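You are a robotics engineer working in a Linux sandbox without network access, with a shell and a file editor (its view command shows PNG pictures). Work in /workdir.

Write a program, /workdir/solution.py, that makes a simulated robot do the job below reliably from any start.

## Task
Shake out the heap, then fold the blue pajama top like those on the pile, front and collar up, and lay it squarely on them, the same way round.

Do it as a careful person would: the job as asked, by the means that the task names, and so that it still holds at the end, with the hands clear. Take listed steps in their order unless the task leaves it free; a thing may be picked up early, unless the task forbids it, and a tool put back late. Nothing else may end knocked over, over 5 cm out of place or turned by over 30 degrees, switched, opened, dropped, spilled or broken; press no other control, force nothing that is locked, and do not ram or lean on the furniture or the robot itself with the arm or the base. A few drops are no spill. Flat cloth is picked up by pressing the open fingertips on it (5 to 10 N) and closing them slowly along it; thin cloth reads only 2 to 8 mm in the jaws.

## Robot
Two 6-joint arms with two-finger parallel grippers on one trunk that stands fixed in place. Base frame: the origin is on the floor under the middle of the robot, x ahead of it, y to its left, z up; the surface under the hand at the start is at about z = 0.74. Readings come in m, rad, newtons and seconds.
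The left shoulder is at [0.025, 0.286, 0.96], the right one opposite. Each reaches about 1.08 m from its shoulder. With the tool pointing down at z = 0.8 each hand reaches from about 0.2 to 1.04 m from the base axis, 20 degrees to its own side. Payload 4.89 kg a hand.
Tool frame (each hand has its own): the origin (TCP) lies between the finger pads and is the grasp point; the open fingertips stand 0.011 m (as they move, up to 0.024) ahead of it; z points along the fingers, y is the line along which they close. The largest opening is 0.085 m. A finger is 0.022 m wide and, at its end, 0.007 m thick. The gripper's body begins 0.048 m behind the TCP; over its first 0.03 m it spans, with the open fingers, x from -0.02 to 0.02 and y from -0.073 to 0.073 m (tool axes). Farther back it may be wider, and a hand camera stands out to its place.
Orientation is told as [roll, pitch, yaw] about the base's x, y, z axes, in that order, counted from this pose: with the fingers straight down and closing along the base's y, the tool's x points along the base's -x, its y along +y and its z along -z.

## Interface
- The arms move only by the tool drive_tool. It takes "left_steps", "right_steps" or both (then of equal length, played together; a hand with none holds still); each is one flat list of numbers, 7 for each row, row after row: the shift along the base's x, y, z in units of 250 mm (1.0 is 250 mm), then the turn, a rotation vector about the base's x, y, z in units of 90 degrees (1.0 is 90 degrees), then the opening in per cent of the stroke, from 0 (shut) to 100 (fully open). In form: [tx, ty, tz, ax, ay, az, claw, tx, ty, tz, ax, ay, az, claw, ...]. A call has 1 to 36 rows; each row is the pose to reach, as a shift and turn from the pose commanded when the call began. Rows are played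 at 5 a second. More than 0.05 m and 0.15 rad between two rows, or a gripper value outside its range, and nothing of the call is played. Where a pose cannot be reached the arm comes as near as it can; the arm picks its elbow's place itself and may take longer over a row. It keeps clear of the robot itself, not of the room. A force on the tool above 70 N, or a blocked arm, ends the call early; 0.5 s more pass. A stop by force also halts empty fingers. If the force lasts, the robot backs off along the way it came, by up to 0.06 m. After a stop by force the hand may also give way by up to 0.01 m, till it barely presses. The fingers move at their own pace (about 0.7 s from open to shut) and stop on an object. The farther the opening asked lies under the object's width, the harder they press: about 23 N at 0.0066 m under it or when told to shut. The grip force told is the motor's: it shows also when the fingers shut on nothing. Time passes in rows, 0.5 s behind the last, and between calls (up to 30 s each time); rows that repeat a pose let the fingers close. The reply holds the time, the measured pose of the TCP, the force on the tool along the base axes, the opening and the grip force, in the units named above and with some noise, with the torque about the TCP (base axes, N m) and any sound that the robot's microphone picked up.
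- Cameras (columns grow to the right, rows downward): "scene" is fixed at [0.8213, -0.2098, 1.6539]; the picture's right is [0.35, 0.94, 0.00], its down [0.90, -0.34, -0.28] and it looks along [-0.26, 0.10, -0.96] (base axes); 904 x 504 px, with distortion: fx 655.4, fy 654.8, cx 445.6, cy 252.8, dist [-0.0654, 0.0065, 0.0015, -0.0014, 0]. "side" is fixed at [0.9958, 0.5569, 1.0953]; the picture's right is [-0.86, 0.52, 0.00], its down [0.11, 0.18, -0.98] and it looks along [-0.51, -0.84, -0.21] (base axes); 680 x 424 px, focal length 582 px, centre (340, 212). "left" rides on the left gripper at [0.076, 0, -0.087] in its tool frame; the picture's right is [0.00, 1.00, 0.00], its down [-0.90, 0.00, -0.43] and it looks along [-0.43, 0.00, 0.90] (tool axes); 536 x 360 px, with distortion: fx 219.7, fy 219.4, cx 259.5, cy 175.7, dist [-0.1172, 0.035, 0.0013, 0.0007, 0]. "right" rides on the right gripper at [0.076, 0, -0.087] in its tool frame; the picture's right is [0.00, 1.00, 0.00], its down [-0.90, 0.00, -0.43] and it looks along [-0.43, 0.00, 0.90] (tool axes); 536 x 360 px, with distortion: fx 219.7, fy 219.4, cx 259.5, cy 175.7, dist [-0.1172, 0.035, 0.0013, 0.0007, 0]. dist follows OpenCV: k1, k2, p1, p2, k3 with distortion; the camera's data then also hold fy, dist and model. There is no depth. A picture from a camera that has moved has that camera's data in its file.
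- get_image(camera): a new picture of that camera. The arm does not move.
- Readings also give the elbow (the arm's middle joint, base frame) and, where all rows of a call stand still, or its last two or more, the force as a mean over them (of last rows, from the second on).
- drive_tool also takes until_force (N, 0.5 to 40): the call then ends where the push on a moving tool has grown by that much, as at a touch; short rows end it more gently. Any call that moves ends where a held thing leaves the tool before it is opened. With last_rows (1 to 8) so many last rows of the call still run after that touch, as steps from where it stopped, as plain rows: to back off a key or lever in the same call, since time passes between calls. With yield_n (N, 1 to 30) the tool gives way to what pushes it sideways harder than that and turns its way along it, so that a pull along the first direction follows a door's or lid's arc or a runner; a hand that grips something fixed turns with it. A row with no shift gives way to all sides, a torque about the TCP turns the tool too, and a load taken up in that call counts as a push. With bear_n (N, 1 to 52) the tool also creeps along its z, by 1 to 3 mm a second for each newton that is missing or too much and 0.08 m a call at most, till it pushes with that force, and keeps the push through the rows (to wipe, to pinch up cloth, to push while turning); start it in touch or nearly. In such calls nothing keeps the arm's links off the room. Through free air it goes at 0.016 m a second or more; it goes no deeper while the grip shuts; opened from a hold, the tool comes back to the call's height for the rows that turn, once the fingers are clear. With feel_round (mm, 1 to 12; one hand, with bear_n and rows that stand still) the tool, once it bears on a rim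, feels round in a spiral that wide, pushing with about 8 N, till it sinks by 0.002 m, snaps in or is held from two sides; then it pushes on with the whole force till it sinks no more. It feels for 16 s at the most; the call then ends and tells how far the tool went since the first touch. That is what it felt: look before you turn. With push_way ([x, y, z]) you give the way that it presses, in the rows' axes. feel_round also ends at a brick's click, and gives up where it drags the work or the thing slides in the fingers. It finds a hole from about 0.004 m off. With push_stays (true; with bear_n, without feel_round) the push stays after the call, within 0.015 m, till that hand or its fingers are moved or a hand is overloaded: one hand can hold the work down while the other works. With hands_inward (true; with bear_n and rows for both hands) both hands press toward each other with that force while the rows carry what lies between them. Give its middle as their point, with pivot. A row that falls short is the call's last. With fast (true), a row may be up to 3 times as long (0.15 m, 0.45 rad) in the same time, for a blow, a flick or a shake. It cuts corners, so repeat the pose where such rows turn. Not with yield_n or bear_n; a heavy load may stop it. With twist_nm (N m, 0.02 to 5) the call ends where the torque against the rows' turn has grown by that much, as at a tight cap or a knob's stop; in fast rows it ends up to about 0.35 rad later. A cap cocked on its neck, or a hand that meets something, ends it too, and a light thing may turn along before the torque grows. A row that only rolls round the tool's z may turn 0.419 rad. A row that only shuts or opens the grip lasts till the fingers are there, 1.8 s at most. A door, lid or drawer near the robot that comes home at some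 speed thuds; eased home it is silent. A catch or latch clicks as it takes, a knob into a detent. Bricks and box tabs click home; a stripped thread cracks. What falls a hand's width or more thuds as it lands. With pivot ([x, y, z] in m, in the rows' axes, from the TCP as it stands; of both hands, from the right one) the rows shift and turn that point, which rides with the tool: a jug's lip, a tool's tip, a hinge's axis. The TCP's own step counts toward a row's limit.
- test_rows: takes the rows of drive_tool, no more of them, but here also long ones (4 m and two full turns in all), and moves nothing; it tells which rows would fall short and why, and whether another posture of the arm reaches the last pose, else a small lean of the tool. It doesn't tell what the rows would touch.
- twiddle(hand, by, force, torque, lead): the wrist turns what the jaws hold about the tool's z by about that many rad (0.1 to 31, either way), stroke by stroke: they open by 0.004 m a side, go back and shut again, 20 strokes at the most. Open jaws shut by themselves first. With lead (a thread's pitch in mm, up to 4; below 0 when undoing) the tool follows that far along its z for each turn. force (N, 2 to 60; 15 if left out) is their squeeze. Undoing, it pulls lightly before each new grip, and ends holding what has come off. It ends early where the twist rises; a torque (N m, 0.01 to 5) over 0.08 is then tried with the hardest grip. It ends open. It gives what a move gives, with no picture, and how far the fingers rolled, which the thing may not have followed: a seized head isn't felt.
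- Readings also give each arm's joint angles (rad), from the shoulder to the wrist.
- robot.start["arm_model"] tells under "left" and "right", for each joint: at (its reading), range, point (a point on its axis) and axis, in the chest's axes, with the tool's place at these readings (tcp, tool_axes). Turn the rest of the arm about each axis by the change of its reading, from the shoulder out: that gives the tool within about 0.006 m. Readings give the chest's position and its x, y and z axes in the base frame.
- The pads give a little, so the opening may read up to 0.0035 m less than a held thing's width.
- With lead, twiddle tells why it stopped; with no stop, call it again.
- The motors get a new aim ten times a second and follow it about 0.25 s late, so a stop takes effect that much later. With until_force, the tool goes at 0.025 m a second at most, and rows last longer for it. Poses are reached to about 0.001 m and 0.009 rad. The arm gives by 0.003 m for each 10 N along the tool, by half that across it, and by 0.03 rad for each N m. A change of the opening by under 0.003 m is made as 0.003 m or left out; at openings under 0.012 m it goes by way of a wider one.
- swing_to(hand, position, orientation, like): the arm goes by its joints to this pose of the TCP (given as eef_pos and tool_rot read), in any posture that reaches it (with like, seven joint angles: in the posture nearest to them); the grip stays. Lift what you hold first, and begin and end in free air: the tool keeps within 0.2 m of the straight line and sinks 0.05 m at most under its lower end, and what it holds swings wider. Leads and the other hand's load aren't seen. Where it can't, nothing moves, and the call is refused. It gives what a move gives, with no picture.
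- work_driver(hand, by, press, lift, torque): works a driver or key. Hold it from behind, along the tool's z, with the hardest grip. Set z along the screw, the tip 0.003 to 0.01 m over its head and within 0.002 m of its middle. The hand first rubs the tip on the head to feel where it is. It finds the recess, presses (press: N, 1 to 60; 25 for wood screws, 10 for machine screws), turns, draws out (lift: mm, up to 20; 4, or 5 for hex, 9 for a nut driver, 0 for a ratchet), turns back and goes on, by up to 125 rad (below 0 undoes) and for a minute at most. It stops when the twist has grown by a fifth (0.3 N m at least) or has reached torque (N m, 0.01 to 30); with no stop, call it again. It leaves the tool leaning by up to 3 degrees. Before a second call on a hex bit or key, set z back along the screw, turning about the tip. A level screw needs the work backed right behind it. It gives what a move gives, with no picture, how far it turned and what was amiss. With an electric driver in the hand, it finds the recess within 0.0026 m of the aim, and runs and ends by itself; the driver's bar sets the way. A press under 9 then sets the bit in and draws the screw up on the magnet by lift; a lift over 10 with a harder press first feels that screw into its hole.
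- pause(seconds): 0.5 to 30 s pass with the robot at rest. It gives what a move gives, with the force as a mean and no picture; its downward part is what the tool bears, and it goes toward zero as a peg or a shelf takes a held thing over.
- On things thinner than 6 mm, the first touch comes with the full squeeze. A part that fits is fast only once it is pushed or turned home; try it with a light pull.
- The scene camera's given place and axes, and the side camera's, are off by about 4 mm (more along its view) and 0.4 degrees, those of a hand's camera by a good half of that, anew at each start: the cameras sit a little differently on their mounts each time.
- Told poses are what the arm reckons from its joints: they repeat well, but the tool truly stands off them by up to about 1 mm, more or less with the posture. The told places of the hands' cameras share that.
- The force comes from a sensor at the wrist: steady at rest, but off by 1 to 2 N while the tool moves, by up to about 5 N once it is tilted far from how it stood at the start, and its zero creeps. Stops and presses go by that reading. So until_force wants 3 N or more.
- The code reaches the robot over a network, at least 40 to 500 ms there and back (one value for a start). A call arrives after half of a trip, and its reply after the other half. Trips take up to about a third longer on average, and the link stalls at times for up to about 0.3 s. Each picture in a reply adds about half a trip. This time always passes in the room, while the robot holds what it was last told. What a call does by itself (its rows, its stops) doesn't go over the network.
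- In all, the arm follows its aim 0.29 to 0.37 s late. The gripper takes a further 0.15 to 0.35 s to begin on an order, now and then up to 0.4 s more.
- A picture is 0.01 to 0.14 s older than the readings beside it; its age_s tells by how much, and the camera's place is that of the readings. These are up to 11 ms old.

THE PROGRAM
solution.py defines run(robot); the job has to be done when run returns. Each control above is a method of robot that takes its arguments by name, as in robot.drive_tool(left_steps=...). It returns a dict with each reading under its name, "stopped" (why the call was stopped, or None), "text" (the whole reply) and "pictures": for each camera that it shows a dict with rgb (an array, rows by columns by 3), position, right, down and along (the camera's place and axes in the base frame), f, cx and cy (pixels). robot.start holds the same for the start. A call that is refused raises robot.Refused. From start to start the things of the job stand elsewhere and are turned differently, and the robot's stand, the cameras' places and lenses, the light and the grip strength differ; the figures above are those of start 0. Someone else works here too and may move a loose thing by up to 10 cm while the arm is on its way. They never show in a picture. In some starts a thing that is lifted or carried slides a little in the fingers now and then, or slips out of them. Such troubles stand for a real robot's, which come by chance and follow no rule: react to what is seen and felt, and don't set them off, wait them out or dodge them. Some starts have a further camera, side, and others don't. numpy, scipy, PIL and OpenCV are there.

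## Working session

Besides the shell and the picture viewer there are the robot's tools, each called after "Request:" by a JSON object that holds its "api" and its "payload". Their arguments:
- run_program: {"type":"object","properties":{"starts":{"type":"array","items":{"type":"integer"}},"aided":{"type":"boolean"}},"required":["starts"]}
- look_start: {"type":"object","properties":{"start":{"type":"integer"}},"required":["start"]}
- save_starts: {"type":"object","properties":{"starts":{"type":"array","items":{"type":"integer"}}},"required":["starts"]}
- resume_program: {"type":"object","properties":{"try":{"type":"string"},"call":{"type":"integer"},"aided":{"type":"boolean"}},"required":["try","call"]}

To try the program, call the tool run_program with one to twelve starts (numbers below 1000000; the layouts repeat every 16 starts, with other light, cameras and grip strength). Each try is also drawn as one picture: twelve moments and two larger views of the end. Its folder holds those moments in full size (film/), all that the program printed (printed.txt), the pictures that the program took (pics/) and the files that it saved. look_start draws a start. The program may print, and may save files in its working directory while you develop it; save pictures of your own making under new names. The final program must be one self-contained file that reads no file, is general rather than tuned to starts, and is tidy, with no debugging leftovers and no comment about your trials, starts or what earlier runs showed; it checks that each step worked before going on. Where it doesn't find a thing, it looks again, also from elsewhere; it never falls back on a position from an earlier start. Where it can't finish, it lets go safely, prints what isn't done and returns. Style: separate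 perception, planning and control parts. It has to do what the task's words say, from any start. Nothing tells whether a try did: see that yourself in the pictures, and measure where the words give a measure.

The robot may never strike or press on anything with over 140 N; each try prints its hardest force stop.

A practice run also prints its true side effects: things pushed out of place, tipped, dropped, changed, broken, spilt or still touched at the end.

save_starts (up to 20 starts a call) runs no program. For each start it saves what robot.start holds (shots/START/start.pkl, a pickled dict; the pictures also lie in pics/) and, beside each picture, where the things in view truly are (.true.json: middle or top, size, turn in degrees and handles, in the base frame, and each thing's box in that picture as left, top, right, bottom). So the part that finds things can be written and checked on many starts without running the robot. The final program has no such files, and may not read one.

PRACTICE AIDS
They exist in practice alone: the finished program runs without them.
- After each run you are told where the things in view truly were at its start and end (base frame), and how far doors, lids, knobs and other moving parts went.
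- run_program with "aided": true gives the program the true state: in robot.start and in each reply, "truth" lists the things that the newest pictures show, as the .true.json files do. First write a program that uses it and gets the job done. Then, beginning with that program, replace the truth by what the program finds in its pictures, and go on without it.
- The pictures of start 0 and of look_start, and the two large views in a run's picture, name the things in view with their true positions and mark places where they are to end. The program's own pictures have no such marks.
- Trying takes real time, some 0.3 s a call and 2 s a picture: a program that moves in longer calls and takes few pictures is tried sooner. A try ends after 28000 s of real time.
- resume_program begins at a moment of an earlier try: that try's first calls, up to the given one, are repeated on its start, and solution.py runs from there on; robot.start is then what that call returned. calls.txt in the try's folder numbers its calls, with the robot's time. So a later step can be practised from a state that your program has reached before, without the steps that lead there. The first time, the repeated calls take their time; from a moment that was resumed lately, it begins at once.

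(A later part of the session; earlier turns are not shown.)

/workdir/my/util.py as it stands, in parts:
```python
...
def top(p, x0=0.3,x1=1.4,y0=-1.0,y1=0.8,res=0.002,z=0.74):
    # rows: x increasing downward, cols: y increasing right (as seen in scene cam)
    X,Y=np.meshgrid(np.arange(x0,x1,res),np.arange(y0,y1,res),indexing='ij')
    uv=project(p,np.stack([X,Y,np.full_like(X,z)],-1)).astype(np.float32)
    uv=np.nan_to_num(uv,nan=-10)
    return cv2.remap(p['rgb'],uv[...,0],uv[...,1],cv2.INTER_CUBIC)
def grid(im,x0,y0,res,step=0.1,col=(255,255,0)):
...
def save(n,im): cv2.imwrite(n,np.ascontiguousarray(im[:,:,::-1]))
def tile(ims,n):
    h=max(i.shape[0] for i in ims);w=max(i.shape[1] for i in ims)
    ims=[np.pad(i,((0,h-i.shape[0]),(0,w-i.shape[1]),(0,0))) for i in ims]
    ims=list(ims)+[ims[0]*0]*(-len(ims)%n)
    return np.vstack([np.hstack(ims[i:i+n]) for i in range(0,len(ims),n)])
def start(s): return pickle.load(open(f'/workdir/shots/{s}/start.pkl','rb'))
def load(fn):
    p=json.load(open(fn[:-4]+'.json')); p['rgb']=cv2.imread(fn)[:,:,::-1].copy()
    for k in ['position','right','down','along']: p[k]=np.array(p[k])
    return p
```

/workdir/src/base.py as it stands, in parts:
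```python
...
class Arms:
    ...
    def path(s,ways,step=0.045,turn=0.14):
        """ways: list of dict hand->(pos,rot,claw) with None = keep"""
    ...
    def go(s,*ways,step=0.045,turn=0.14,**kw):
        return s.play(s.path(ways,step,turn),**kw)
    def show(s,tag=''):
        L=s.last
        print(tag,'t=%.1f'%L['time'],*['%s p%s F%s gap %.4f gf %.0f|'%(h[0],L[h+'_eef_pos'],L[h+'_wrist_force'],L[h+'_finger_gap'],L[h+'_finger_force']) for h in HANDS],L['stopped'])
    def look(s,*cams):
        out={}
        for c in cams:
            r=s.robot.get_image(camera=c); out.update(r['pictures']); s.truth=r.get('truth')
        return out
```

Request:
{"api": "run_program", "payload": {"starts": [1], "aided": true}}

```text
start 1: the program ran to its end; ended at 36 s after 15 calls; force stops 0; side effects: none; picture: runs/002_start1/film.png
truly, at the start (base frame, m): blue pajama top middle [0.737, -0.114, 0.772], its own corners (two of the hem, then the upper outer ends) [[0.674, -0.126, 0.741], [0.748, -0.113, 0.741], [0.843, -0.169, 0.741], [0.711, -0.194, 0.741]], the middle of its top edge [0.818, -0.201, 0.743], 18% lying open; folded pink pajama top middle [0.737, -0.596, 0.771], turned -72.0 degrees; folded green pajama top middle [0.74, -0.598, 0.75], turned -75.0 degrees
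truly, at the end (base frame, m): blue pajama top middle [0.695, -0.196, 0.771], its own corners (two of the hem, then the upper outer ends) [[0.641, -0.202, 0.741], [0.713, -0.191, 0.744], [0.788, -0.158, 0.741], [0.679, -0.229, 0.741]], the middle of its top edge [0.77, -0.233, 0.742], 16% lying open; folded pink pajama top middle [0.737, -0.596, 0.771], turned -72.0 degrees
ht_finger_force: 0.0
right_joint angles: [-0.583, -0.122, 0.0, 1.794, 1.674, 1.571, -0.583]
right_elbow: [0.021, -0.3859, 1.3819]
left joints allow a turn about the tool's z of: [3.491, -2.443]
chest position: [-0.0001, -0.0001, 0.9599]
chest axes: [[1.0, 0.0, 0.0001], [0.0, 1.0, 0.0], [-0.0001, 0.0, 1.0]]
stopped in row 8 (left hand): the force on the tool changed by as much as was asked; the commanded pose now lies on the row's line, as far along as the tool got
 t=14.3 l p[0.7418, -0.1107, 0.7717] F[-1.5, 0.3, 21.7] gap 0.0204 gf 36| r p[0.4991, -0.5498, 1.1004] F[0.2, 0.8, -0.3] gap 0.0852 gf 0| None
83.44959807395935
 t=16.9 l p[0.74, -0.0495, 1.0994] F[-0.7, -0.4, -0.7] gap 0.0192 gf 32| r p[0.4998, -0.5498, 1.1] F[0.3, -0.1, -0.3] gap 0.0852 gf 0| None
133.51030468940735
  resync left [0.7  0.   1.42] [0.735, -0.0442, 1.1284] None
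 t=19.1 l p[0.735, -0.0442, 1.1284] F[-0.3, -0.7, -0.6] gap 0.0192 gf 31| r p[0.4998, -0.5499, 1.1] F[0.2, 0.0, 0.5] gap 0.0852 gf 0| None
165.49740862846375
[{'name': 'blue pajama top', 'centre': [0.734, -0.044, 1.115], 'corners': [[0.846, -0.059, 1.054], [0.845, -0.021, 1.096], [0.633, -0.024, 1.126], [0.669, -0.108, 1.078]], 'top_z': 1.192, 'own_corners': [[0.672, -0.042, 1.081], [0.745, -0.043, 1.098], [0.824, -0.047, 1.041], [0.704, -0.074, 1.05]], 'lies_open': 0.11, 'neck': [0.795, -0.088, 1.044]}, {'name': 'folded pink pajama top', 'centre': [0.737, -0.596, 0.771], 'size': [0.215, 0.244, 0.021], 'yaw': -72.0, 'tilt': 0, 'foot_top_z': [0.761, 0.781]}, {'name': 'folded green pajama top', 'centre': [0.74, -0.598, 0.75], 'size': [0.215, 0.244, 0.021], 'yaw': -75.0, 'tilt': 0, 'foot_top_z': [0.738, 0.762]}]
 t=22.9 l p[0.7348, -0.0443, 1.1281] F[-0.2, -0.1, -1.2] gap 0.0192 gf 32| r p[0.5492, -0.4994, 1.1502] F[-3.6, -0.8, 0.2] gap 0.0852 gf 0| None
209.13079380989075
 t=34.5 l p[0.4996, 0.2995, 1.0994] F[0.1, -0.5, -0.4] gap 0.0852 gf 0| r p[0.5497, -0.4998, 1.15] F[-3.8, -0.4, -0.1] gap 0.0852 gf 0| None
310.57843470573425
[{'name': 'blue pajama top', 'centre': [0.695, -0.196, 0.771], 'corners': [[0.828, -0.24, 0.742], [0.766, -0.127, 0.748], [0.59, -0.177, 0.76], [0.633, -0.271, 0.741]], 'top_z': 0.832, 'own_corners': [[0.641, -0.202, 0.741], [0.713, -0.191, 0.744], [0.788, -0.158, 0.741], [0.679, -0.229, 0.741]], 'lies_open': 0.16, 'neck': [0.77, -0.233, 0.742]}, {'name': 'folded pink pajama top', 'centre': [0.737, -0.596, 0.771], 'size': [0.215, 0.244, 0.021], 'yaw': -72.0, 'tilt': 0, 'foot_top_z': [0.761, 0.781]}]
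```

```bash
cd /workdir; ls
```

```text
my
pics
runs
shots
solution.py
src
start0
```

```bash
cd /workdir/runs/002_start1; ls -R . | head -80; cat calls.txt; cut -c1-400 printed.txt | head -60
```

```text
.:
calls.txt
film
film.png
pics
printed.txt
solution.py

./film:
00_0s.png
01_9s.png
02_9s.png
03_17s.png
04_17s.png
05_17s.png
06_19s.png
07_19s.png
08_33s.png
09_35s.png
10_35s.png
11_36s.png

./pics:
000_left.json
000_left.png
000_right.json
000_right.png
000_scene.json
000_scene.png
000_side.json
000_side.png
007_scene.json
007_scene.png
008_side.json
008_side.png
010_scene.json
010_scene.png
011_side.json
011_side.png
013_right.json
013_right.png
017_scene.json
017_scene.png
018_side.json
018_side.png
1 2.5 s drive_tool
2 9.4 s drive_tool
3 14.3 s drive_tool
4 16.9 s drive_tool
5 17.2 s get_image
6 17.6 s get_image
7 19.1 s drive_tool
8 19.5 s get_image
9 20.0 s get_image
10 22.9 s drive_tool
11 23.2 s get_image
12 32.8 s drive_tool
13 34.5 s drive_tool
14 34.8 s get_image
15 35.3 s get_image
[{'name': 'blue pajama top', 'centre': [0.737, -0.114, 0.772], 'corners': [[0.867, -0.165, 0.744], [0.804, -0.032, 0.748], [0.666, -0.03, 0.797], [0.667, -0.194, 0.749]], 'top_z': 0.834, 'own_corners': [[0.674, -0.126, 0.741], [0.748, -0.113, 0.741], [0.843, -0.169, 0.741], [0.711, -0.194, 0.741]], 'lies_open': 0.18, 'neck': [0.818, -0.201, 0.743]}, {'name': 'folded pink pajama top', 'centre': [0.
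 t=2.5 l p[0.7396, -0.1097, 0.9001] F[0.0, -0.3, 0.0] gap 0.0852 gf 0| r p[0.4996, -0.5498, 1.1002] F[-0.2, 0.8, -0.5] gap 0.0852 gf 0| None
time: 2.5
left_eef_pos: [0.7396, -0.1097, 0.9001]
left_tool_rot: [0.002, 0.002, 0.0]
left_wrist_force: [0.0, -0.3, 0.0]
left_wrist_torque: [0.03, 0.02, -0.01]
left_finger_gap: 0.0852
left_finger_force: 0.1
left_joint angles: [0.506, 1.019, 0.0, 0.654, 1.672, 1.573, 0.506]
left_elbow: [0.373, 0.2381, 1.1829]
right_eef_pos: [0.4996, -0.5498, 1.1002]
right_tool_rot: [0.002, -0.004, 0.0]
right_wrist_force: [-0.2, 0.8, -0.5]
right_wrist_torque: [-0.11, -0.01, 0.03]
right_finger_gap: 0.0852
right_finger_force: 0.0
right_joint angles: [-0.585, -0.122, 0.0, 1.796, 1.674, 1.569, -0.585]
right_elbow: [0.02, -0.386, 1.3818]
left joints allow a turn about the tool's z of: [3.491, -2.443]
right joints allow a turn about the tool's z of: [3.491, -2.443]
chest position: [-0.0001, -0.0001, 0.9599]
chest axes: [[1.0, -0.0002, 0.0001], [0.0002, 1.0, 0.0], [-0.0001, 0.0, 1.0]]
[] dict_keys(['stopped', 'text', 'time', 'left_eef_pos', 'left_tool_rot', 'left_wrist_force', 'left_wrist_torque', 'left_finger_gap', 'left_finger_force', 'left_joint angles', 'left_elbow', 'right_eef_pos', 'right_tool_rot', 'right_wrist_force', 'right_wrist_torque', 'right_finger_gap', 'right_finger_force', 'right_joint angles', 'right_elbow', "left joints allow a turn about the tool's z of", "ri
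1.6362495422363281
  resync left [ 0.74  -0.11   0.755] [0.7404, -0.1102, 0.7611] stopped in row 8 (left hand): the force on the tool changed by as much as was asked; the commanded pose now lies on the row's line, as far along as the tool got
 t=9.4 l p[0.7404, -0.1102, 0.7611] F[-0.3, -0.7, 3.2] gap 0.0852 gf 0| r p[0.4996, -0.5498, 1.1001] F[0.0, 0.7, -0.2] gap 0.0852 gf 0| stopped in row 8 (left hand): the force on the tool changed by as much as was asked; the commanded pose now lies on the row's line, as far along as the tool got
time: 9.4
left_eef_pos: [0.7404, -0.1102, 0.7611]
left_tool_rot: [0.0, -0.002, 0.0]
left_wrist_force: [-0.3, -0.7, 3.2]
left_wrist_torque: [0.12, 0.03, -0.01]
left_finger_gap: 0.0852
left_finger_force: 0.4
left_joint angles: [0.506, 1.133, 0.0, 0.796, 1.929, 1.571, 0.506]
left_elbow: [0.3931, 0.2269, 1.1399]
right_eef_pos: [0.4996, -0.5498, 1.1001]
right_tool_rot: [0.0, -0.002, 0.0]
right_wrist_force: [0.0, 0.7, -0.2]
right_wrist_torque: [-0.09, 0.02, 0.01]
right_finger_gap: 0.0852
right_finger_force: 0.0
right_joint angles: [-0.583, -0.122, 0.0, 1.794, 1.674, 1.571, -0.583]
right_elbow: [0.021, -0.3859, 1.3819]
left joints allow a turn about the tool's z of: [3.491, -2.443]
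chest position: [-0.0001, -0.0001, 0.9599]
chest axes: [[1.0, 0.0, 0.0001], [0.0, 1.0, 0.0], [-0.0001, 0.0, 1.0]]
stopped in row 8 (left hand): the force on the tool changed by as much as was asked; the commanded pose now lies on the row's line, as far along as the tool got
 t=14.3 l p[0.7418, -0.1107, 0.7717] F[-1.5, 0.3, 21.7] gap 0.0204 gf 36| r p[0.4991, -0.5498, 1.1004] F[0.2, 0.8, -0.3] gap 0.0852 gf 0| None
83.44959807395935
 t=16.9 l p[0.74, -0.0495, 1.0994] F[-0.7, -0.4, -0.7] gap 0.0192 gf 32| r p[0.4998, -0.5498, 1.1] F[0.3, -0.1, -0.3] gap 0.0852 gf 0| None
133.51030468940735
  resync left [0.7  0.   1.42] [0.735, -0.0442, 1.1284] None
 t=19.1 l p[0.735, -0.0442, 1.1284] F[-0.3, -0.7, -0.6] gap 0.0192 gf 31| r p[0.4998, -0.5499, 1.1] F[0.2, 0.0, 0.5] gap 0.0852 gf 0| None
165.49740862846375
[{'name': 'blue pajama top', 'centre': [0.734, -0.044, 1.115], 'corners': [[0.846, -0.059, 1.054], [0.845, -0.021, 1.096], [0.633, -0.024, 1.126], [0.669, -0.108, 1.078]], 'top_z': 1.192, 'own_corners': [[0.672, -0.042, 1.081], [0.745, -0.043, 1.098], [0.824, -0.047, 1.041], [0.704, -0.074, 1.05]], 'lies_open': 0.11, 'neck': [0.795, -0.088, 1.044]}, {'name': 'folded pink pajama top', 'centre': [0.
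 t=22.9 l p[0.7348, -0.0443, 1.1281] F[-0.2, -0.1, -1.2] gap 0.0192 gf 32| r p[0.5492, -0.4994, 1.1502] F[-3.6, -0.8, 0.2] gap 0.0852 gf 0| None
209.13079380989075
 t=34.5 l p[0.4996, 0.2995, 1.0994] F[0.1, -0.5, -0.4] gap 0.0852 gf 0| r p[0.5497, -0.4998, 1.15] F[-3.8, -0.4, -0.1] gap 0.0852 gf 0| None
310.57843470573425
```

View /workdir/runs/002_start1/film.png

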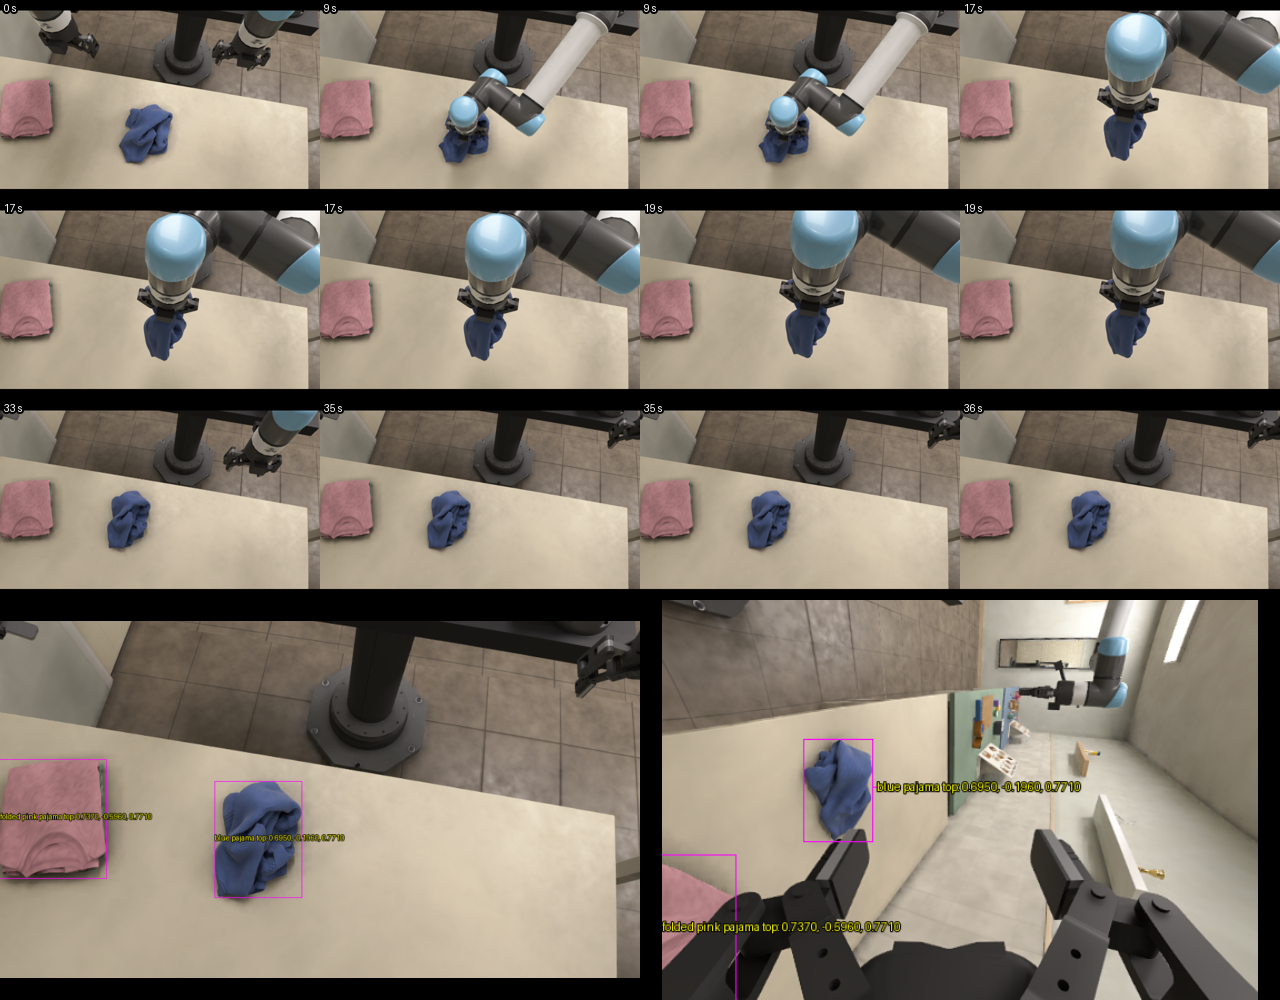

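```bash
cd /workdir/my; cat > kin.py <<'E'
import numpy as np
from scipy.spatial.transform import Rotation as Rot
from util import start
M=start(0)['arm_model']
DOWN=np.diag([-1.,1.,-1.])
J=[0,1,3,4,5,6]
def fk(h,q,full=False):
    m=M[h];R=np.eye(3);t=np.zeros(3);pts=[];axs=[]
    for j,a in zip(J,q):
        p=np.array(m['point'][j]);ax=np.array(m['axis'][j]);ax=ax/np.linalg.norm(ax)
        pts.append(R@p+t+[0,0,.96]);axs.append(R@ax)
        r=Rot.from_rotvec(ax*(a-m['at'][j])).as_matrix()
        t=t+R@(p-r@p);R=R@r
    P=R@m['tcp']+t+[0,0,.96];A=R@np.array(m['tool_axes']).T
    return (P,A,np.array(pts),np.array(axs)) if full else (P,A)
def ik(h,P,rot,q0=None,it=40):
    m=M[h];q=np.array([m['at'][j] for j in J]) if q0 is None else np.array(q0,float)
    rg=np.array([m['range'][j] for j in J]);T=rot.as_matrix()@DOWN
    for i in range(it):
        p,A,pts,axs=fk(h,q,True)
        e=np.r_[P-p,0.3*Rot.from_matrix(T@A.T).as_rotvec()]
        if np.linalg.norm(e)<2e-4:break
        Jm=np.vstack([np.cross(axs,p-pts).T,0.3*axs.T])
        dq=Jm.T@np.linalg.solve(Jm@Jm.T+1e-4*np.eye(6),e)
        dq*=min(1,0.3/np.abs(dq).max())
        q=np.clip(q+dq,rg[:,0],rg[:,1])
    return q,np.linalg.norm(e)
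def rpy(r=0,p=0,y=0): return Rot.from_euler('xyz',[r,p,y])
def track(h,poses,q=None,n=8):
    if q is None: q=np.array([M[h]['at'][j] for j in J])
    out=[]
    for P,r in poses:
        p,A=fk(h,q);r0=Rot.from_matrix(A@DOWN);rv=(r*r0.inv()).as_rotvec();w=0;dq=0
        for k in range(1,n+1):
            q1,e=ik(h,p+(np.array(P)-p)*k/n,Rot.from_rotvec(rv*k/n)*r0,q,it=15);w=max(w,e);dq=max(dq,np.abs(q1-q).max());q=q1
        out.append((q,e,w,dq))
    return out
E
python3 -c "
from kin import *
np.set_printoptions(precision=2,suppress=True,linewidth=200)
print(fk('left',[0.506,1.019,0.654,1.672,1.573,0.506]))
for h in M:
  p=np.array(M[h]['point']);print(np.linalg.norm(np.diff(p,axis=0),axis=1))
def reach(h,z,rot):
    row=[]
    for y in np.arange(-0.7,0.71,0.1):
        best=0
        o=track(h,[([0.5,0.3 if h=='left' else -0.3,1.1],rot),([0.5,y,z],rot)],n=5)
        q=o[-1][0]
        for x in np.arange(0.5,1.3,0.02):
            q,e=ik(h,np.array([x,y,z]),rot,q,it=10)
            if e<2e-3 and q[2]>0.25:best=x
        row.append(best)
    return np.array(row)
print('y',' '*14,np.arange(-0.7,0.71,0.1))
for z,p in [(0.75,0),(0.75,-0.5),(0.9,0),(1.1,0),(1.1,-0.8),(1.3,-0.8),(1.3,-1.4),(1.5,-1.4),(1.6,-1.4),(1.7,-1.57)]:
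    print('z %.2f pitch %.1f'%(z,p),reach('left',z,rpy(0,p,0)))
"

```

```text
(array([ 0.74, -0.11,  0.9 ]), array([[-1.,  0.,  0.],
       [ 0.,  1.,  0.],
       [-0.,  0., -1.]]))
[0.14 0.   0.44 0.39 0.13 0.14]
[0.14 0.   0.44 0.39 0.13 0.14]
y                [-0.7 -0.6 -0.5 -0.4 -0.3 -0.2 -0.1 -0.   0.1  0.2  0.3  0.4  0.5  0.6  0.7]
z 0.75 pitch 0.0 [0.   0.   0.   0.   0.62 0.72 0.8  0.86 0.92 0.94 0.96 0.96 0.96 0.96 0.92]
z 0.75 pitch -0.5 [0.   0.   0.   0.58 0.72 0.84 0.92 0.98 1.02 1.04 1.06 1.08 1.08 1.06 1.04]
z 0.90 pitch 0.0 [0.   0.   0.   0.   0.58 0.7  0.78 0.84 0.9  0.92 0.94 0.94 0.94 0.94 0.9 ]
z 1.10 pitch 0.0 [0.   0.   0.   0.   0.   0.6  0.7  0.76 0.82 0.84 0.86 0.88 0.88 0.86 0.82]
z 1.10 pitch -0.8 [0.   0.   0.   0.5  0.7  0.82 0.9  0.98 1.02 1.06 1.08 1.08 1.08 1.06 1.04]
z 1.30 pitch -0.8 [0.   0.   0.   0.   0.   0.68 0.78 0.86 0.92 0.96 0.98 0.98 0.98 0.96 0.94]
z 1.30 pitch -1.4 [0.   0.   0.   0.   0.64 0.78 0.88 0.96 1.   1.04 1.06 1.08 1.08 1.06 1.02]
z 1.50 pitch -1.4 [0.   0.   0.   0.   0.   0.6  0.74 0.82 0.9  0.94 0.96 0.98 0.96 0.94 0.92]
z 1.60 pitch -1.4 [0.   0.   0.   0.   0.   0.   0.6  0.72 0.8  0.84 0.88 0.88 0.88 0.86 0.82]
z 1.70 pitch -1.6 [0.   0.   0.   0.   0.   0.   0.   0.6  0.7  0.76 0.8  0.8  0.8  0.78 0.72]
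```

```bash
cd /workdir/my; python3 -c "
from util import *
ims=[]
import json
for s in [1,5,8,10,13,14]:
    c=json.load(open(f'../shots/{s}/pics/000_scene.true.json'))['things'][0]
    x,y=c['centre'][:2]
    im=top(start(s)['pictures']['scene'],x-.16,x+.16,y-.16,y+.16,res=0.0006,z=0.76)
    im=np.clip(im*1.4,0,255).astype(np.uint8)
    for i,p in enumerate(c['own_corners']+[c['neck']]):
        cv2.putText(im,'HHCCN'[i],(int((p[1]-y+.16)/.0006),int((p[0]-x+.16)/.0006)),0,0.5,(255,0,0),2)
    ims.append(im)
save('m1.png',tile(ims,3))
"
```

```text
(no output)
```

View /workdir/my/m1.png

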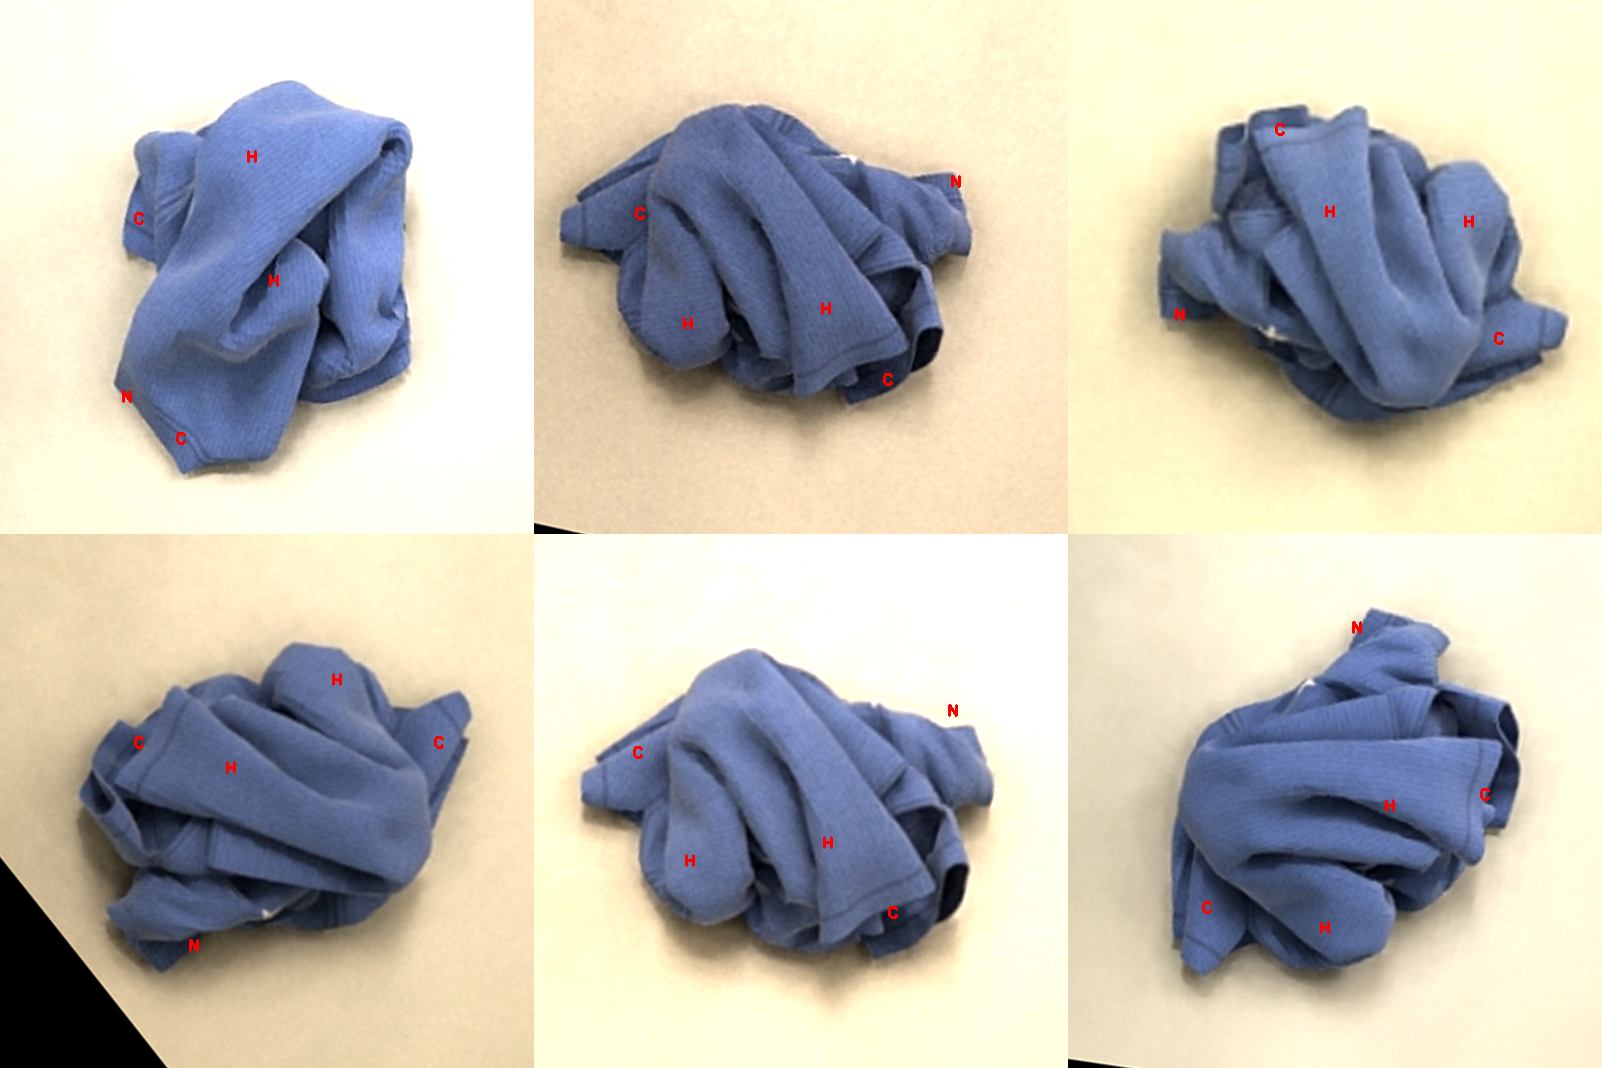

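```bash
cd /workdir; cat > src/vis.py <<'E'
def project(p, P):
    d = np.asarray(P,float)-np.asarray(p['position'])
    z = d@np.asarray(p['along']); z=np.where(z>1e-3,z,np.nan)
    x = d@np.asarray(p['right'])/z; y = d@np.asarray(p['down'])/z
    k = p.get('dist')
    if k is not None:
        r2=x*x+y*y
        r2=np.where(r2<3.5,r2,np.nan)
        s=1+k[0]*r2+k[1]*r2*r2+k[4]*r2**3
        x,y = x*s+2*k[2]*x*y+k[3]*(r2+2*x*x), y*s+k[2]*(r2+2*y*y)+2*k[3]*x*y
    return np.stack([p['f']*x+p['cx'], p.get('fy',p['f'])*y+p['cy']],-1)
X0,X1,Y0,Y1,RES=0.4,1.3,-1.0,0.8,0.002
def top(p,z=0.745):
    X,Y=np.meshgrid(np.arange(X0,X1,RES),np.arange(Y0,Y1,RES),indexing='ij')
    uv=np.nan_to_num(project(p,np.stack([X,Y,np.full_like(X,z)],-1)).astype(np.float32),nan=-10)
    return cv2.remap(p['rgb'],uv[...,0],uv[...,1],cv2.INTER_LINEAR)
def blue(im):
    f=cv2.GaussianBlur(im.astype(np.float32),(0,0),0.8)+4
    r,g,b=f[...,0],f[...,1],f[...,2]
    m=(b>1.22*r)&(b-g>0.9*(g-r))&(b>18)
    m=cv2.morphologyEx(m.astype(np.uint8),cv2.MORPH_OPEN,np.ones((3,3),np.uint8))
    n,l,st,_=cv2.connectedComponentsWithStats(m)
    if n<2: return m>0
    return l==1+np.argmax(st[1:,4])
def pts(m): return np.argwhere(m)*RES+[X0,Y0]
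def tip(P,d,inset=0.025):
    d=np.array(d,float);d/=np.linalg.norm(d)
    t=P[np.argmax(P@d)]
    near=P[np.linalg.norm(P-t,axis=1)<0.05]
    u=near.mean(0)-t;u/=np.linalg.norm(u)
    return t+inset*u,u
def ext(g): return np.sqrt(0.0571**2-(g/2-0.005)**2)-0.032
def yaw_for(c,mid=0.):
    "yaw that closes along c"
    a=np.arctan2(c[1],c[0])-np.pi/2
    return (a-mid+np.pi/2)%np.pi-np.pi/2+mid
def pinch(A,tg,g=0.045,zt=0.738,also={}):
    "tg: hand->(xy,rot)"
    def at(z,c): return {h:([p[0],p[1],z],r,c) for h,(p,r) in tg.items()}
    c=g/0.085*100
    A.go({**at(zt+0.11,c),**also},at(zt+ext(g)+0.012,c),{**at(zt+ext(g),c),'n':2},{'n':1},{**at(zt+ext(g/2),c/2),'n':2},{**at(zt+ext(0),0),'n':2},{'n':2});A.show('pinch')
E
cat > src/e2.py <<'E'
def run(robot):
    A=Arms(robot)
    t0=time.time()
    PARK={'left':([0.42,0.45,1.05],rpy(),100),'right':([0.42,-0.5,1.05],rpy(),100)}
    def T(tag):
        t=[t for t in (A.truth or []) if 'blue' in t['name']]
        print(tag,round(time.time()-t0),[(t[0]['own_corners'],t[0]['neck'],t[0]['lies_open'])] if t else None)
    A.go(PARK)
    P=pts(blue(top(A.look('scene')['scene'],0.755)));T('start')
    c=P.mean(0);r=np.linalg.norm(P-c,axis=1)-np.maximum(P[:,0]-0.8,0)
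    p,u=tip(P,P[np.argmax(r)]-c)
    h='left' if p[1]>-0.12 else 'right'
    for k in range(2):
        o='left' if h=='right' else 'right'; s=1 if h=='left' else -1
        pinch(A,{h:(p,rpy(0,0,yaw_for([-u[1],u[0]])))})
        if k: A.go({o:(None,None,70),'n':2},{'n':1},{o:(A.pos[o]+[0,0,0.1],)})
        view=([0.55,-s*0.35+0.05,1.1],rpy(0,0,s*1.1)*rpy(0,-1.15,0),100)
        A.go({h:([p[0],p[1],0.95],)},{h:([0.72,0.05+s*0.05,1.52],rpy(0,-1.4,0)),o:view},step=0.09,turn=0.3,fast=True);A.show('up')
        q=A.pos[h].copy()
        A.go(*[{h:(q+[0,0,dz],)} for dz in (-0.12,0,-0.12,0)],{'n':3},step=0.14,fast=True);A.show('shaken')
        A.look(o,'side');T('hang')
        A.go({h:([0.72,0.05-s*0.15,1.25],rpy(0,-1.0,0)),o:PARK[o]},{h:([0.72,0.05+s*0.35,0.80],rpy(0,0,0))},step=0.07,turn=0.2,fast=True);A.show('laid')
        P=pts(blue(top(A.look('scene')['scene'])));T('laid')
        p,u=tip(P,[0,-s]);h=o
    pinch(A,{h:(p,rpy(0,0,yaw_for([-u[1],u[0]])))})
    d=np.linalg.norm(A.pos['left']-A.pos['right']);print('d',d)
    def both(x,z,pitch,d=d): return {'left':([x,0.05+d/2,z],rpy(0,pitch,0)),'right':([x,0.05-d/2,z],rpy(0,pitch,0))}
    A.go(both(0.7,1.25,-0.6),step=0.07,turn=0.2,fast=True);A.show('both')
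    A.look('scene','side');T('both')
    A.go(both(0.95,1.1,-0.6),both(0.6,0.78,0),{'left':(None,None,70),'right':(None,None,70),'n':3},PARK,step=0.08,turn=0.2,fast=True);A.show('both')
    A.look('scene','side');T('end')
E
cat src/base.py src/vis.py src/e2.py > solution.py
```

```text
(no output)
```

Request:
{"api": "run_program", "payload": {"starts": [1,8,4], "aided": true}}

```text
start 1: the program ran to its end; ended at 67 s after 24 calls; force stops 0; side effects: none; picture: runs/003_start1/film.png
truly, at the start (base frame, m): blue pajama top middle [0.737, -0.114, 0.772], its own corners (two of the hem, then the upper outer ends) [[0.674, -0.126, 0.741], [0.748, -0.113, 0.741], [0.843, -0.169, 0.741], [0.711, -0.194, 0.741]], the middle of its top edge [0.818, -0.201, 0.743], 18% lying open; folded pink pajama top middle [0.737, -0.596, 0.771], turned -72.0 degrees; folded green pajama top middle [0.74, -0.598, 0.75], turned -75.0 degrees
truly, at the end (base frame, m): blue pajama top middle [0.668, 0.022, 0.754], its own corners (two of the hem, then the upper outer ends) [[0.612, -0.164, 0.742], [0.867, 0.057, 0.747], [0.597, 0.266, 0.741], [0.61, -0.147, 0.743]], the middle of its top edge [0.703, 0.02, 0.761], 40% lying open; folded pink pajama top middle [0.737, -0.596, 0.771], turned -72.0 degrees; folded green pajama top middle [0.74, -0.598, 0.75], turned -75.0 degrees
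.741], [0.843, -0.169, 0.741], [0.711, -0.194, 0.741]], [0.818, -0.201, 0.743], 0.18)]
pinch t=14.8 l p[0.667, -0.0538, 0.7682] F[1.7, -0.1, 9.3] gap 0.0068 gf 18| r p[0.4198, -0.4996, 1.05] F[0.5, 0.5, 0.0] gap 0.0852 gf 0| None
up t=17.8 l p[0.72, 0.1006, 1.52] F[1.8, -1.9, 2.7] gap 0.0060 gf 16| r p[0.5505, -0.3, 1.0998] F[-3.9, -0.1, -1.1] gap 0.0852 gf 0| None
shaken t=20.2 l p[0.7199, 0.1005, 1.5199] F[1.6, -1.6, 3.0] gap 0.0060 gf 16| r p[0.5502, -0.2998, 1.1] F[-3.2, 0.0, -0.6] gap 0.0852 gf 0| None
hang 133 [([[0.748, 0.076, 1.311], [0.773, 0.106, 1.355], [0.795, 0.09, 1.366], [0.741, 0.037, 1.322]], [0.846, 0.057, 1.446], 0.11)]
laid t=25.7 l p[0.7202, 0.4003, 0.7996] F[-0.1, -0.9, -0.4] gap 0.0060 gf 16| r p[0.4202, -0.5, 1.0507] F[1.1, 0.4, 0.1] gap 0.0852 gf 0| None
laid 174 [([[0.707, 0.199, 0.745], [0.742, 0.245, 0.742], [0.774, 0.224, 0.744], [0.672, 0.218, 0.741]], [0.872, 0.289, 0.748], 0.2)]
pinch t=34.8 l p[0.7195, 0.3998, 0.8] F[0.5, -1.0, -0.4] gap 0.0060 gf 15| r p[0.685, 0.2131, 0.7696] F[-0.5, 0.7, 12.0] gap 0.0048 gf 37| None
up t=41.3 l p[0.5498, 0.4, 1.0999] F[1.3, -0.3, 2.5] gap 0.0852 gf 0| r p[0.7193, -0.0005, 1.5202] F[-1.6, 1.3, -2.1] gap 0.0044 gf 36| None
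shaken t=43.7 l p[0.5499, 0.4001, 1.0998] F[1.7, -0.1, 2.5] gap 0.0852 gf 0| r p[0.7199, -0.0004, 1.5203] F[-1.9, 0.9, -1.7] gap 0.0044 gf 37| None
hang 323 [([[0.748, -0.007, 1.506], [0.76, -0.067, 1.21], [0.823, -0.023, 1.105], [0.75, 0.0, 1.515]], [0.755, -0.04, 1.353], 0.09)]
laid t=49.2 l p[0.4201, 0.4501, 1.0498] F[0.3, -0.2, -0.2] gap 0.0852 gf 0| r p[0.7199, -0.2999, 0.7993] F[0.0, 0.2, -0.3] gap 0.0044 gf 37| None
laid 363 [([[0.713, -0.303, 0.762], [0.741, -0.118, 0.741], [0.803, 0.108, 0.743], [0.721, -0.3, 0.769]], [0.775, -0.158, 0.742], 0.3)]
pinch t=56.9 l p[0.8159, 0.0889, 0.7664] F[-0.1, -0.9, 7.2] gap 0.0040 gf 37| r p[0.7198, -0.2995, 0.8003] F[0.2, 0.3, -0.4] gap 0.0044 gf 37| None
d 0.4021653733516491
both t=59.4 l p[0.6999, 0.2516, 1.25] F[1.0, -2.2, 0.3] gap 0.0040 gf 36| r p[0.7002, -0.1509, 1.2498] F[-0.5, 1.4, -1.3] gap 0.0044 gf 36| None
both 445 [([[0.715, -0.155, 1.215], [0.73, 0.058, 0.977], [0.697, 0.245, 1.218], [0.718, -0.151, 1.225]], [0.767, 0.019, 1.151], 0.17)]
both t=66.0 l p[0.4199, 0.4497, 1.0502] F[-0.1, 0.0, -0.3] gap 0.0852 gf 0| r p[0.4192, -0.4993, 1.0497] F[0.1, 0.5, -0.2] gap 0.0852 gf 0| None
end 482 [([[0.612, -0.164, 0.742], [0.867, 0.057, 0.747], [0.597, 0.266, 0.741], [0.61, -0.147, 0.743]], [0.703, 0.02, 0.761], 0.4)]

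start 8: the program ran to its end; ended at 65 s after 24 calls; force stops 0; side effects: none; picture: runs/003_start8/film.png
truly, at the start (base frame, m): blue pajama top middle [0.801, 0.035, 0.77], its own corners (two of the hem, then the upper outer ends) [[0.777, 0.112, 0.742], [0.771, 0.029, 0.745], [0.722, -0.001, 0.741], [0.847, 0.13, 0.741]], the middle of its top edge [0.833, -0.061, 0.749], 17% lying open; folded pink pajama top middle [0.894, -0.389, 0.771], turned -79.0 degrees; folded green pajama top middle [0.896, -0.391, 0.75], turned -82.0 degrees
truly, at the end (base frame, m): blue pajama top middle [0.756, 0.425, 0.758], its own corners (two of the hem, then the upper outer ends) [[0.821, 0.314, 0.742], [0.825, 0.471, 0.79], [0.629, 0.506, 0.753], [0.776, 0.433, 0.741]], the middle of its top edge [0.777, 0.357, 0.747], 25% lying open
7, -0.1] gap 0.0853 gf 0| None
up t=14.6 l p[0.7189, 0.1007, 1.5205] F[-1.9, -0.3, -0.9] gap 0.0095 gf 17| r p[0.55, -0.2996, 1.1001] F[-3.6, -1.4, 0.4] gap 0.0853 gf 0| None
shaken t=17.1 l p[0.7199, 0.1001, 1.5196] F[-1.4, -0.2, -0.6] gap 0.0095 gf 16| r p[0.55, -0.3002, 1.1003] F[-3.7, -0.6, 0.8] gap 0.0853 gf 0| None
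hang 124 [([[0.831, 0.096, 1.201], [0.729, 0.162, 1.328], [0.753, 0.111, 1.406], [0.771, 0.048, 1.366]], [0.739, 0.083, 1.514], 0.09)]
laid t=22.8 l p[0.7191, 0.4002, 0.8002] F[-0.2, -0.6, 0.1] gap 0.0088 gf 25| r p[0.4205, -0.4998, 1.0504] F[-0.5, -0.6, -0.4] gap 0.0853 gf 0| None
laid 171 [([[0.815, 0.113, 0.742], [0.723, 0.273, 0.741], [0.68, 0.356, 0.741], [0.75, 0.195, 0.749]], [0.718, 0.385, 0.78], 0.24)]
  resync right [0.806 0.144 0.763] [0.7949, 0.127, 0.8527] None
pinch t=29.1 l p[0.7194, 0.3998, 0.8002] F[-0.4, -0.9, 0.5] gap 0.0088 gf 25| r p[0.7949, 0.127, 0.8527] F[-0.9, 0.1, 0.5] gap 0.0445 gf 0| None
  resync left [0.55 0.4  1.1 ] [0.7197, 0.4, 0.8997] None
  resync right [0.72 0.   1.52] [0.7948, 0.1271, 0.8589] None
up t=33.9 l p[0.7197, 0.4, 0.8997] F[0.0, 0.3, -0.6] gap 0.0600 gf 0| r p[0.7948, 0.1271, 0.8589] F[-0.8, -0.5, -0.8] gap 0.0000 gf 21| None
shaken t=36.9 l p[0.7196, 0.4, 0.8999] F[-0.4, -0.2, 0.1] gap 0.0600 gf 0| r p[0.7941, 0.1272, 0.8586] F[-0.5, -0.1, -0.6] gap 0.0000 gf 20| None
hang 251 [([[0.817, 0.113, 0.742], [0.723, 0.273, 0.741], [0.678, 0.359, 0.741], [0.754, 0.195, 0.747]], [0.711, 0.361, 0.777], 0.25)]
laid t=42.7 l p[0.4199, 0.45, 1.0497] F[-0.1, -0.1, -0.1] gap 0.0848 gf 0| r p[0.7199, -0.2994, 0.7995] F[-0.7, -0.6, -0.5] gap 0.0000 gf 20| None
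laid 258 [([[0.817, 0.113, 0.742], [0.723, 0.273, 0.741], [0.678, 0.359, 0.741], [0.754, 0.195, 0.747]], [0.711, 0.361, 0.777], 0.25)]
pinch t=54.6 l p[0.7431, 0.4354, 0.7708] F[3.4, 0.0, 15.6] gap 0.0067 gf 11| r p[0.7192, -0.2997, 0.8002] F[-1.1, 0.5, -0.2] gap 0.0000 gf 21| None
d 0.7362806362643164
both t=57.2 l p[0.6996, 0.4182, 1.2501] F[-0.7, -0.4, -1.6] gap 0.0040 gf 26| r p[0.6998, -0.3175, 1.2502] F[-0.3, 0.4, 0.5] gap 0.0000 gf 21| None
both 370 [([[0.727, 0.39, 0.809], [0.737, 0.485, 0.986], [0.717, 0.461, 1.136], [0.704, 0.492, 0.817]], [0.647, 0.359, 1.018], 0.09)]
both t=63.9 l p[0.4201, 0.4504, 1.05] F[-0.2, 0.2, -0.6] gap 0.0853 gf 0| r p[0.4196, -0.4994, 1.0502] F[-0.9, -0.2, -0.5] gap 0.0853 gf 0| None
end 409 [([[0.821, 0.314, 0.742], [0.825, 0.471, 0.79], [0.629, 0.506, 0.753], [0.776, 0.433, 0.741]], [0.777, 0.357, 0.747], 0.25)]

start 4: the program ran to its end; ended at 58 s after 24 calls; force stops 0; side effects: none; picture: runs/003_start4/film.png
truly, at the start (base frame, m): blue pajama top middle [0.808, 0.111, 0.772], its own corners (two of the hem, then the upper outer ends) [[0.846, 0.059, 0.741], [0.801, 0.12, 0.741], [0.81, 0.231, 0.741], [0.891, 0.123, 0.741]], the middle of its top edge [0.85, 0.222, 0.743], 18% lying open; folded pink pajama top middle [0.787, -0.29, 0.771], turned -81.0 degrees; folded green pajama top middle [0.79, -0.292, 0.75], turned -84.0 degrees
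truly, at the end (base frame, m): blue pajama top middle [0.658, 0.08, 0.753], its own corners (two of the hem, then the upper outer ends) [[0.619, -0.15, 0.742], [0.728, -0.072, 0.744], [0.568, 0.265, 0.739], [0.78, 0.13, 0.742]], the middle of its top edge [0.651, 0.271, 0.742], 34% lying open
1, 0.741], [0.891, 0.123, 0.741]], [0.85, 0.222, 0.743], 0.18)]
pinch t=8.7 l p[0.7919, 0.2191, 0.7689] F[-0.8, 0.0, 11.7] gap 0.0070 gf 18| r p[0.4198, -0.4996, 1.0504] F[0.0, -0.1, 0.4] gap 0.0851 gf 0| None
up t=11.4 l p[0.7193, 0.1003, 1.52] F[-1.6, -1.9, -2.7] gap 0.0059 gf 15| r p[0.5505, -0.2998, 1.0997] F[0.3, -0.1, 0.2] gap 0.0851 gf 0| None
shaken t=13.5 l p[0.7201, 0.1001, 1.5201] F[-1.9, -1.1, -2.5] gap 0.0059 gf 15| r p[0.5503, -0.2996, 1.0998] F[0.3, 0.5, 0.2] gap 0.0851 gf 0| None
hang 76 [([[0.821, 0.111, 1.073], [0.714, 0.13, 1.156], [0.748, 0.101, 1.504], [0.733, 0.152, 1.231]], [0.727, 0.112, 1.508], 0.08)]
laid t=17.9 l p[0.7199, 0.4003, 0.8003] F[-0.1, -0.8, 0.0] gap 0.0056 gf 27| r p[0.4198, -0.5002, 1.0502] F[-0.1, -0.1, -0.2] gap 0.0851 gf 0| None
laid 112 [([[0.856, -0.006, 0.741], [0.689, 0.061, 0.742], [0.711, 0.402, 0.769], [0.689, 0.198, 0.741]], [0.698, 0.413, 0.752], 0.36)]
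pinch t=25.1 l p[0.7196, 0.4, 0.8004] F[-0.2, -0.1, 0.0] gap 0.0056 gf 27| r p[0.8286, -0.0161, 0.7685] F[1.6, 1.3, 9.9] gap 0.0078 gf 26| None
up t=31.4 l p[0.55, 0.3998, 1.1001] F[-1.5, -2.4, 0.8] gap 0.0851 gf 0| r p[0.7207, 0.0004, 1.5201] F[-0.7, -1.7, -0.5] gap 0.0063 gf 23| None
shaken t=33.6 l p[0.55, 0.3999, 1.1] F[-1.3, -2.1, 0.7] gap 0.0851 gf 0| r p[0.7202, 0.0, 1.5198] F[-0.7, -1.5, 0.1] gap 0.0063 gf 22| None
hang 235 [([[0.762, -0.003, 1.525], [0.753, -0.042, 1.394], [0.754, 0.079, 1.109], [0.756, -0.034, 1.202]], [0.805, -0.017, 1.121], 0.07)]
laid t=38.1 l p[0.4198, 0.4501, 1.0502] F[0.1, -0.1, 0.2] gap 0.0851 gf 0| r p[0.7204, -0.2993, 0.8098] F[-20.4, 5.5, 46.8] gap 0.0063 gf 22| None
laid 274 [([[0.737, -0.286, 0.783], [0.743, -0.202, 0.742], [0.754, 0.151, 0.751], [0.751, -0.046, 0.741]], [0.803, 0.122, 0.742], 0.32)]
pinch t=49.3 l p[0.7546, 0.1233, 0.7688] F[-1.0, 1.6, 11.1] gap 0.0081 gf 13| r p[0.7211, -0.3009, 0.806] F[-1.9, -0.1, 15.6] gap 0.0059 gf 21| None
d 0.42650574246499173
both t=51.8 l p[0.699, 0.2635, 1.2503] F[-1.2, -1.6, -1.7] gap 0.0067 gf 11| r p[0.7003, -0.1624, 1.2503] F[0.0, 0.8, 0.4] gap 0.0059 gf 21| None
both 429 [([[0.736, -0.158, 1.223], [0.722, -0.071, 1.11], [0.69, 0.261, 1.215], [0.743, 0.138, 1.051]], [0.738, 0.271, 1.187], 0.17)]
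both t=57.4 l p[0.4194, 0.4493, 1.0499] F[-0.3, -0.5, 0.0] gap 0.0847 gf 0| r p[0.4206, -0.4997, 1.0495] F[-0.6, -0.1, 0.1] gap 0.0847 gf 0| None
end 463 [([[0.619, -0.15, 0.742], [0.728, -0.072, 0.744], [0.568, 0.265, 0.739], [0.78, 0.13, 0.742]], [0.651, 0.271, 0.742], 0.34)]
```

```bash
cd /workdir; ls -la runs
```

```text
total 24
drwxr-xr-x 6 agent agent 4096 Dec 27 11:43 .
drwxr-xr-x 8 agent agent 4096 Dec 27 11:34 ..
drwxr-xr-x 4 agent agent 4096 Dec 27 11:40 002_start1
drwxr-xr-x 4 agent agent 4096 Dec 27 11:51 003_start1
drwxr-xr-x 4 agent agent 4096 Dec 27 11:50 003_start4
drwxr-xr-x 4 agent agent 4096 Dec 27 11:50 003_start8
```

```bash
cd /workdir/my; cat > sheet.py <<'E'
import sys,glob,os
from util import *
# sheet.py rundir [first last] [width] [cols]
d=sys.argv[1]; a=int(sys.argv[2]) if len(sys.argv)>2 else 1; b=int(sys.argv[3]) if len(sys.argv)>3 else 9999
W=int(sys.argv[4]) if len(sys.argv)>4 else 450; n=int(sys.argv[5]) if len(sys.argv)>5 else 4
cams=sys.argv[6].split(',') if len(sys.argv)>6 else None
ims=[]
for f in sorted(glob.glob(f'/workdir/runs/{d}/pics/*.png')):
    k=os.path.basename(f)[:-4]
    if not a<=int(k.split('_')[0])<=b: continue
    if cams and k.split('_')[1] not in cams: continue
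    p=load(f); im=p['rgb']
    if 'scene' in k: im=grid(top(p,0.45,1.2,-0.6,0.6,1.2/W),0.45,-0.6,1.2/W)
    else: im=cv2.resize(im,(W,int(W*im.shape[0]/im.shape[1])),interpolation=cv2.INTER_AREA)
    im=np.ascontiguousarray(im);cv2.putText(im,k,(30,30),0,0.6,(255,0,0),2);ims.append(im)
save('/workdir/my/m0.png',tile(ims,n))
E
python3 sheet.py 003_start1; cp m0.png m1.png; python3 sheet.py 003_start4
```

```text
(no output)
```

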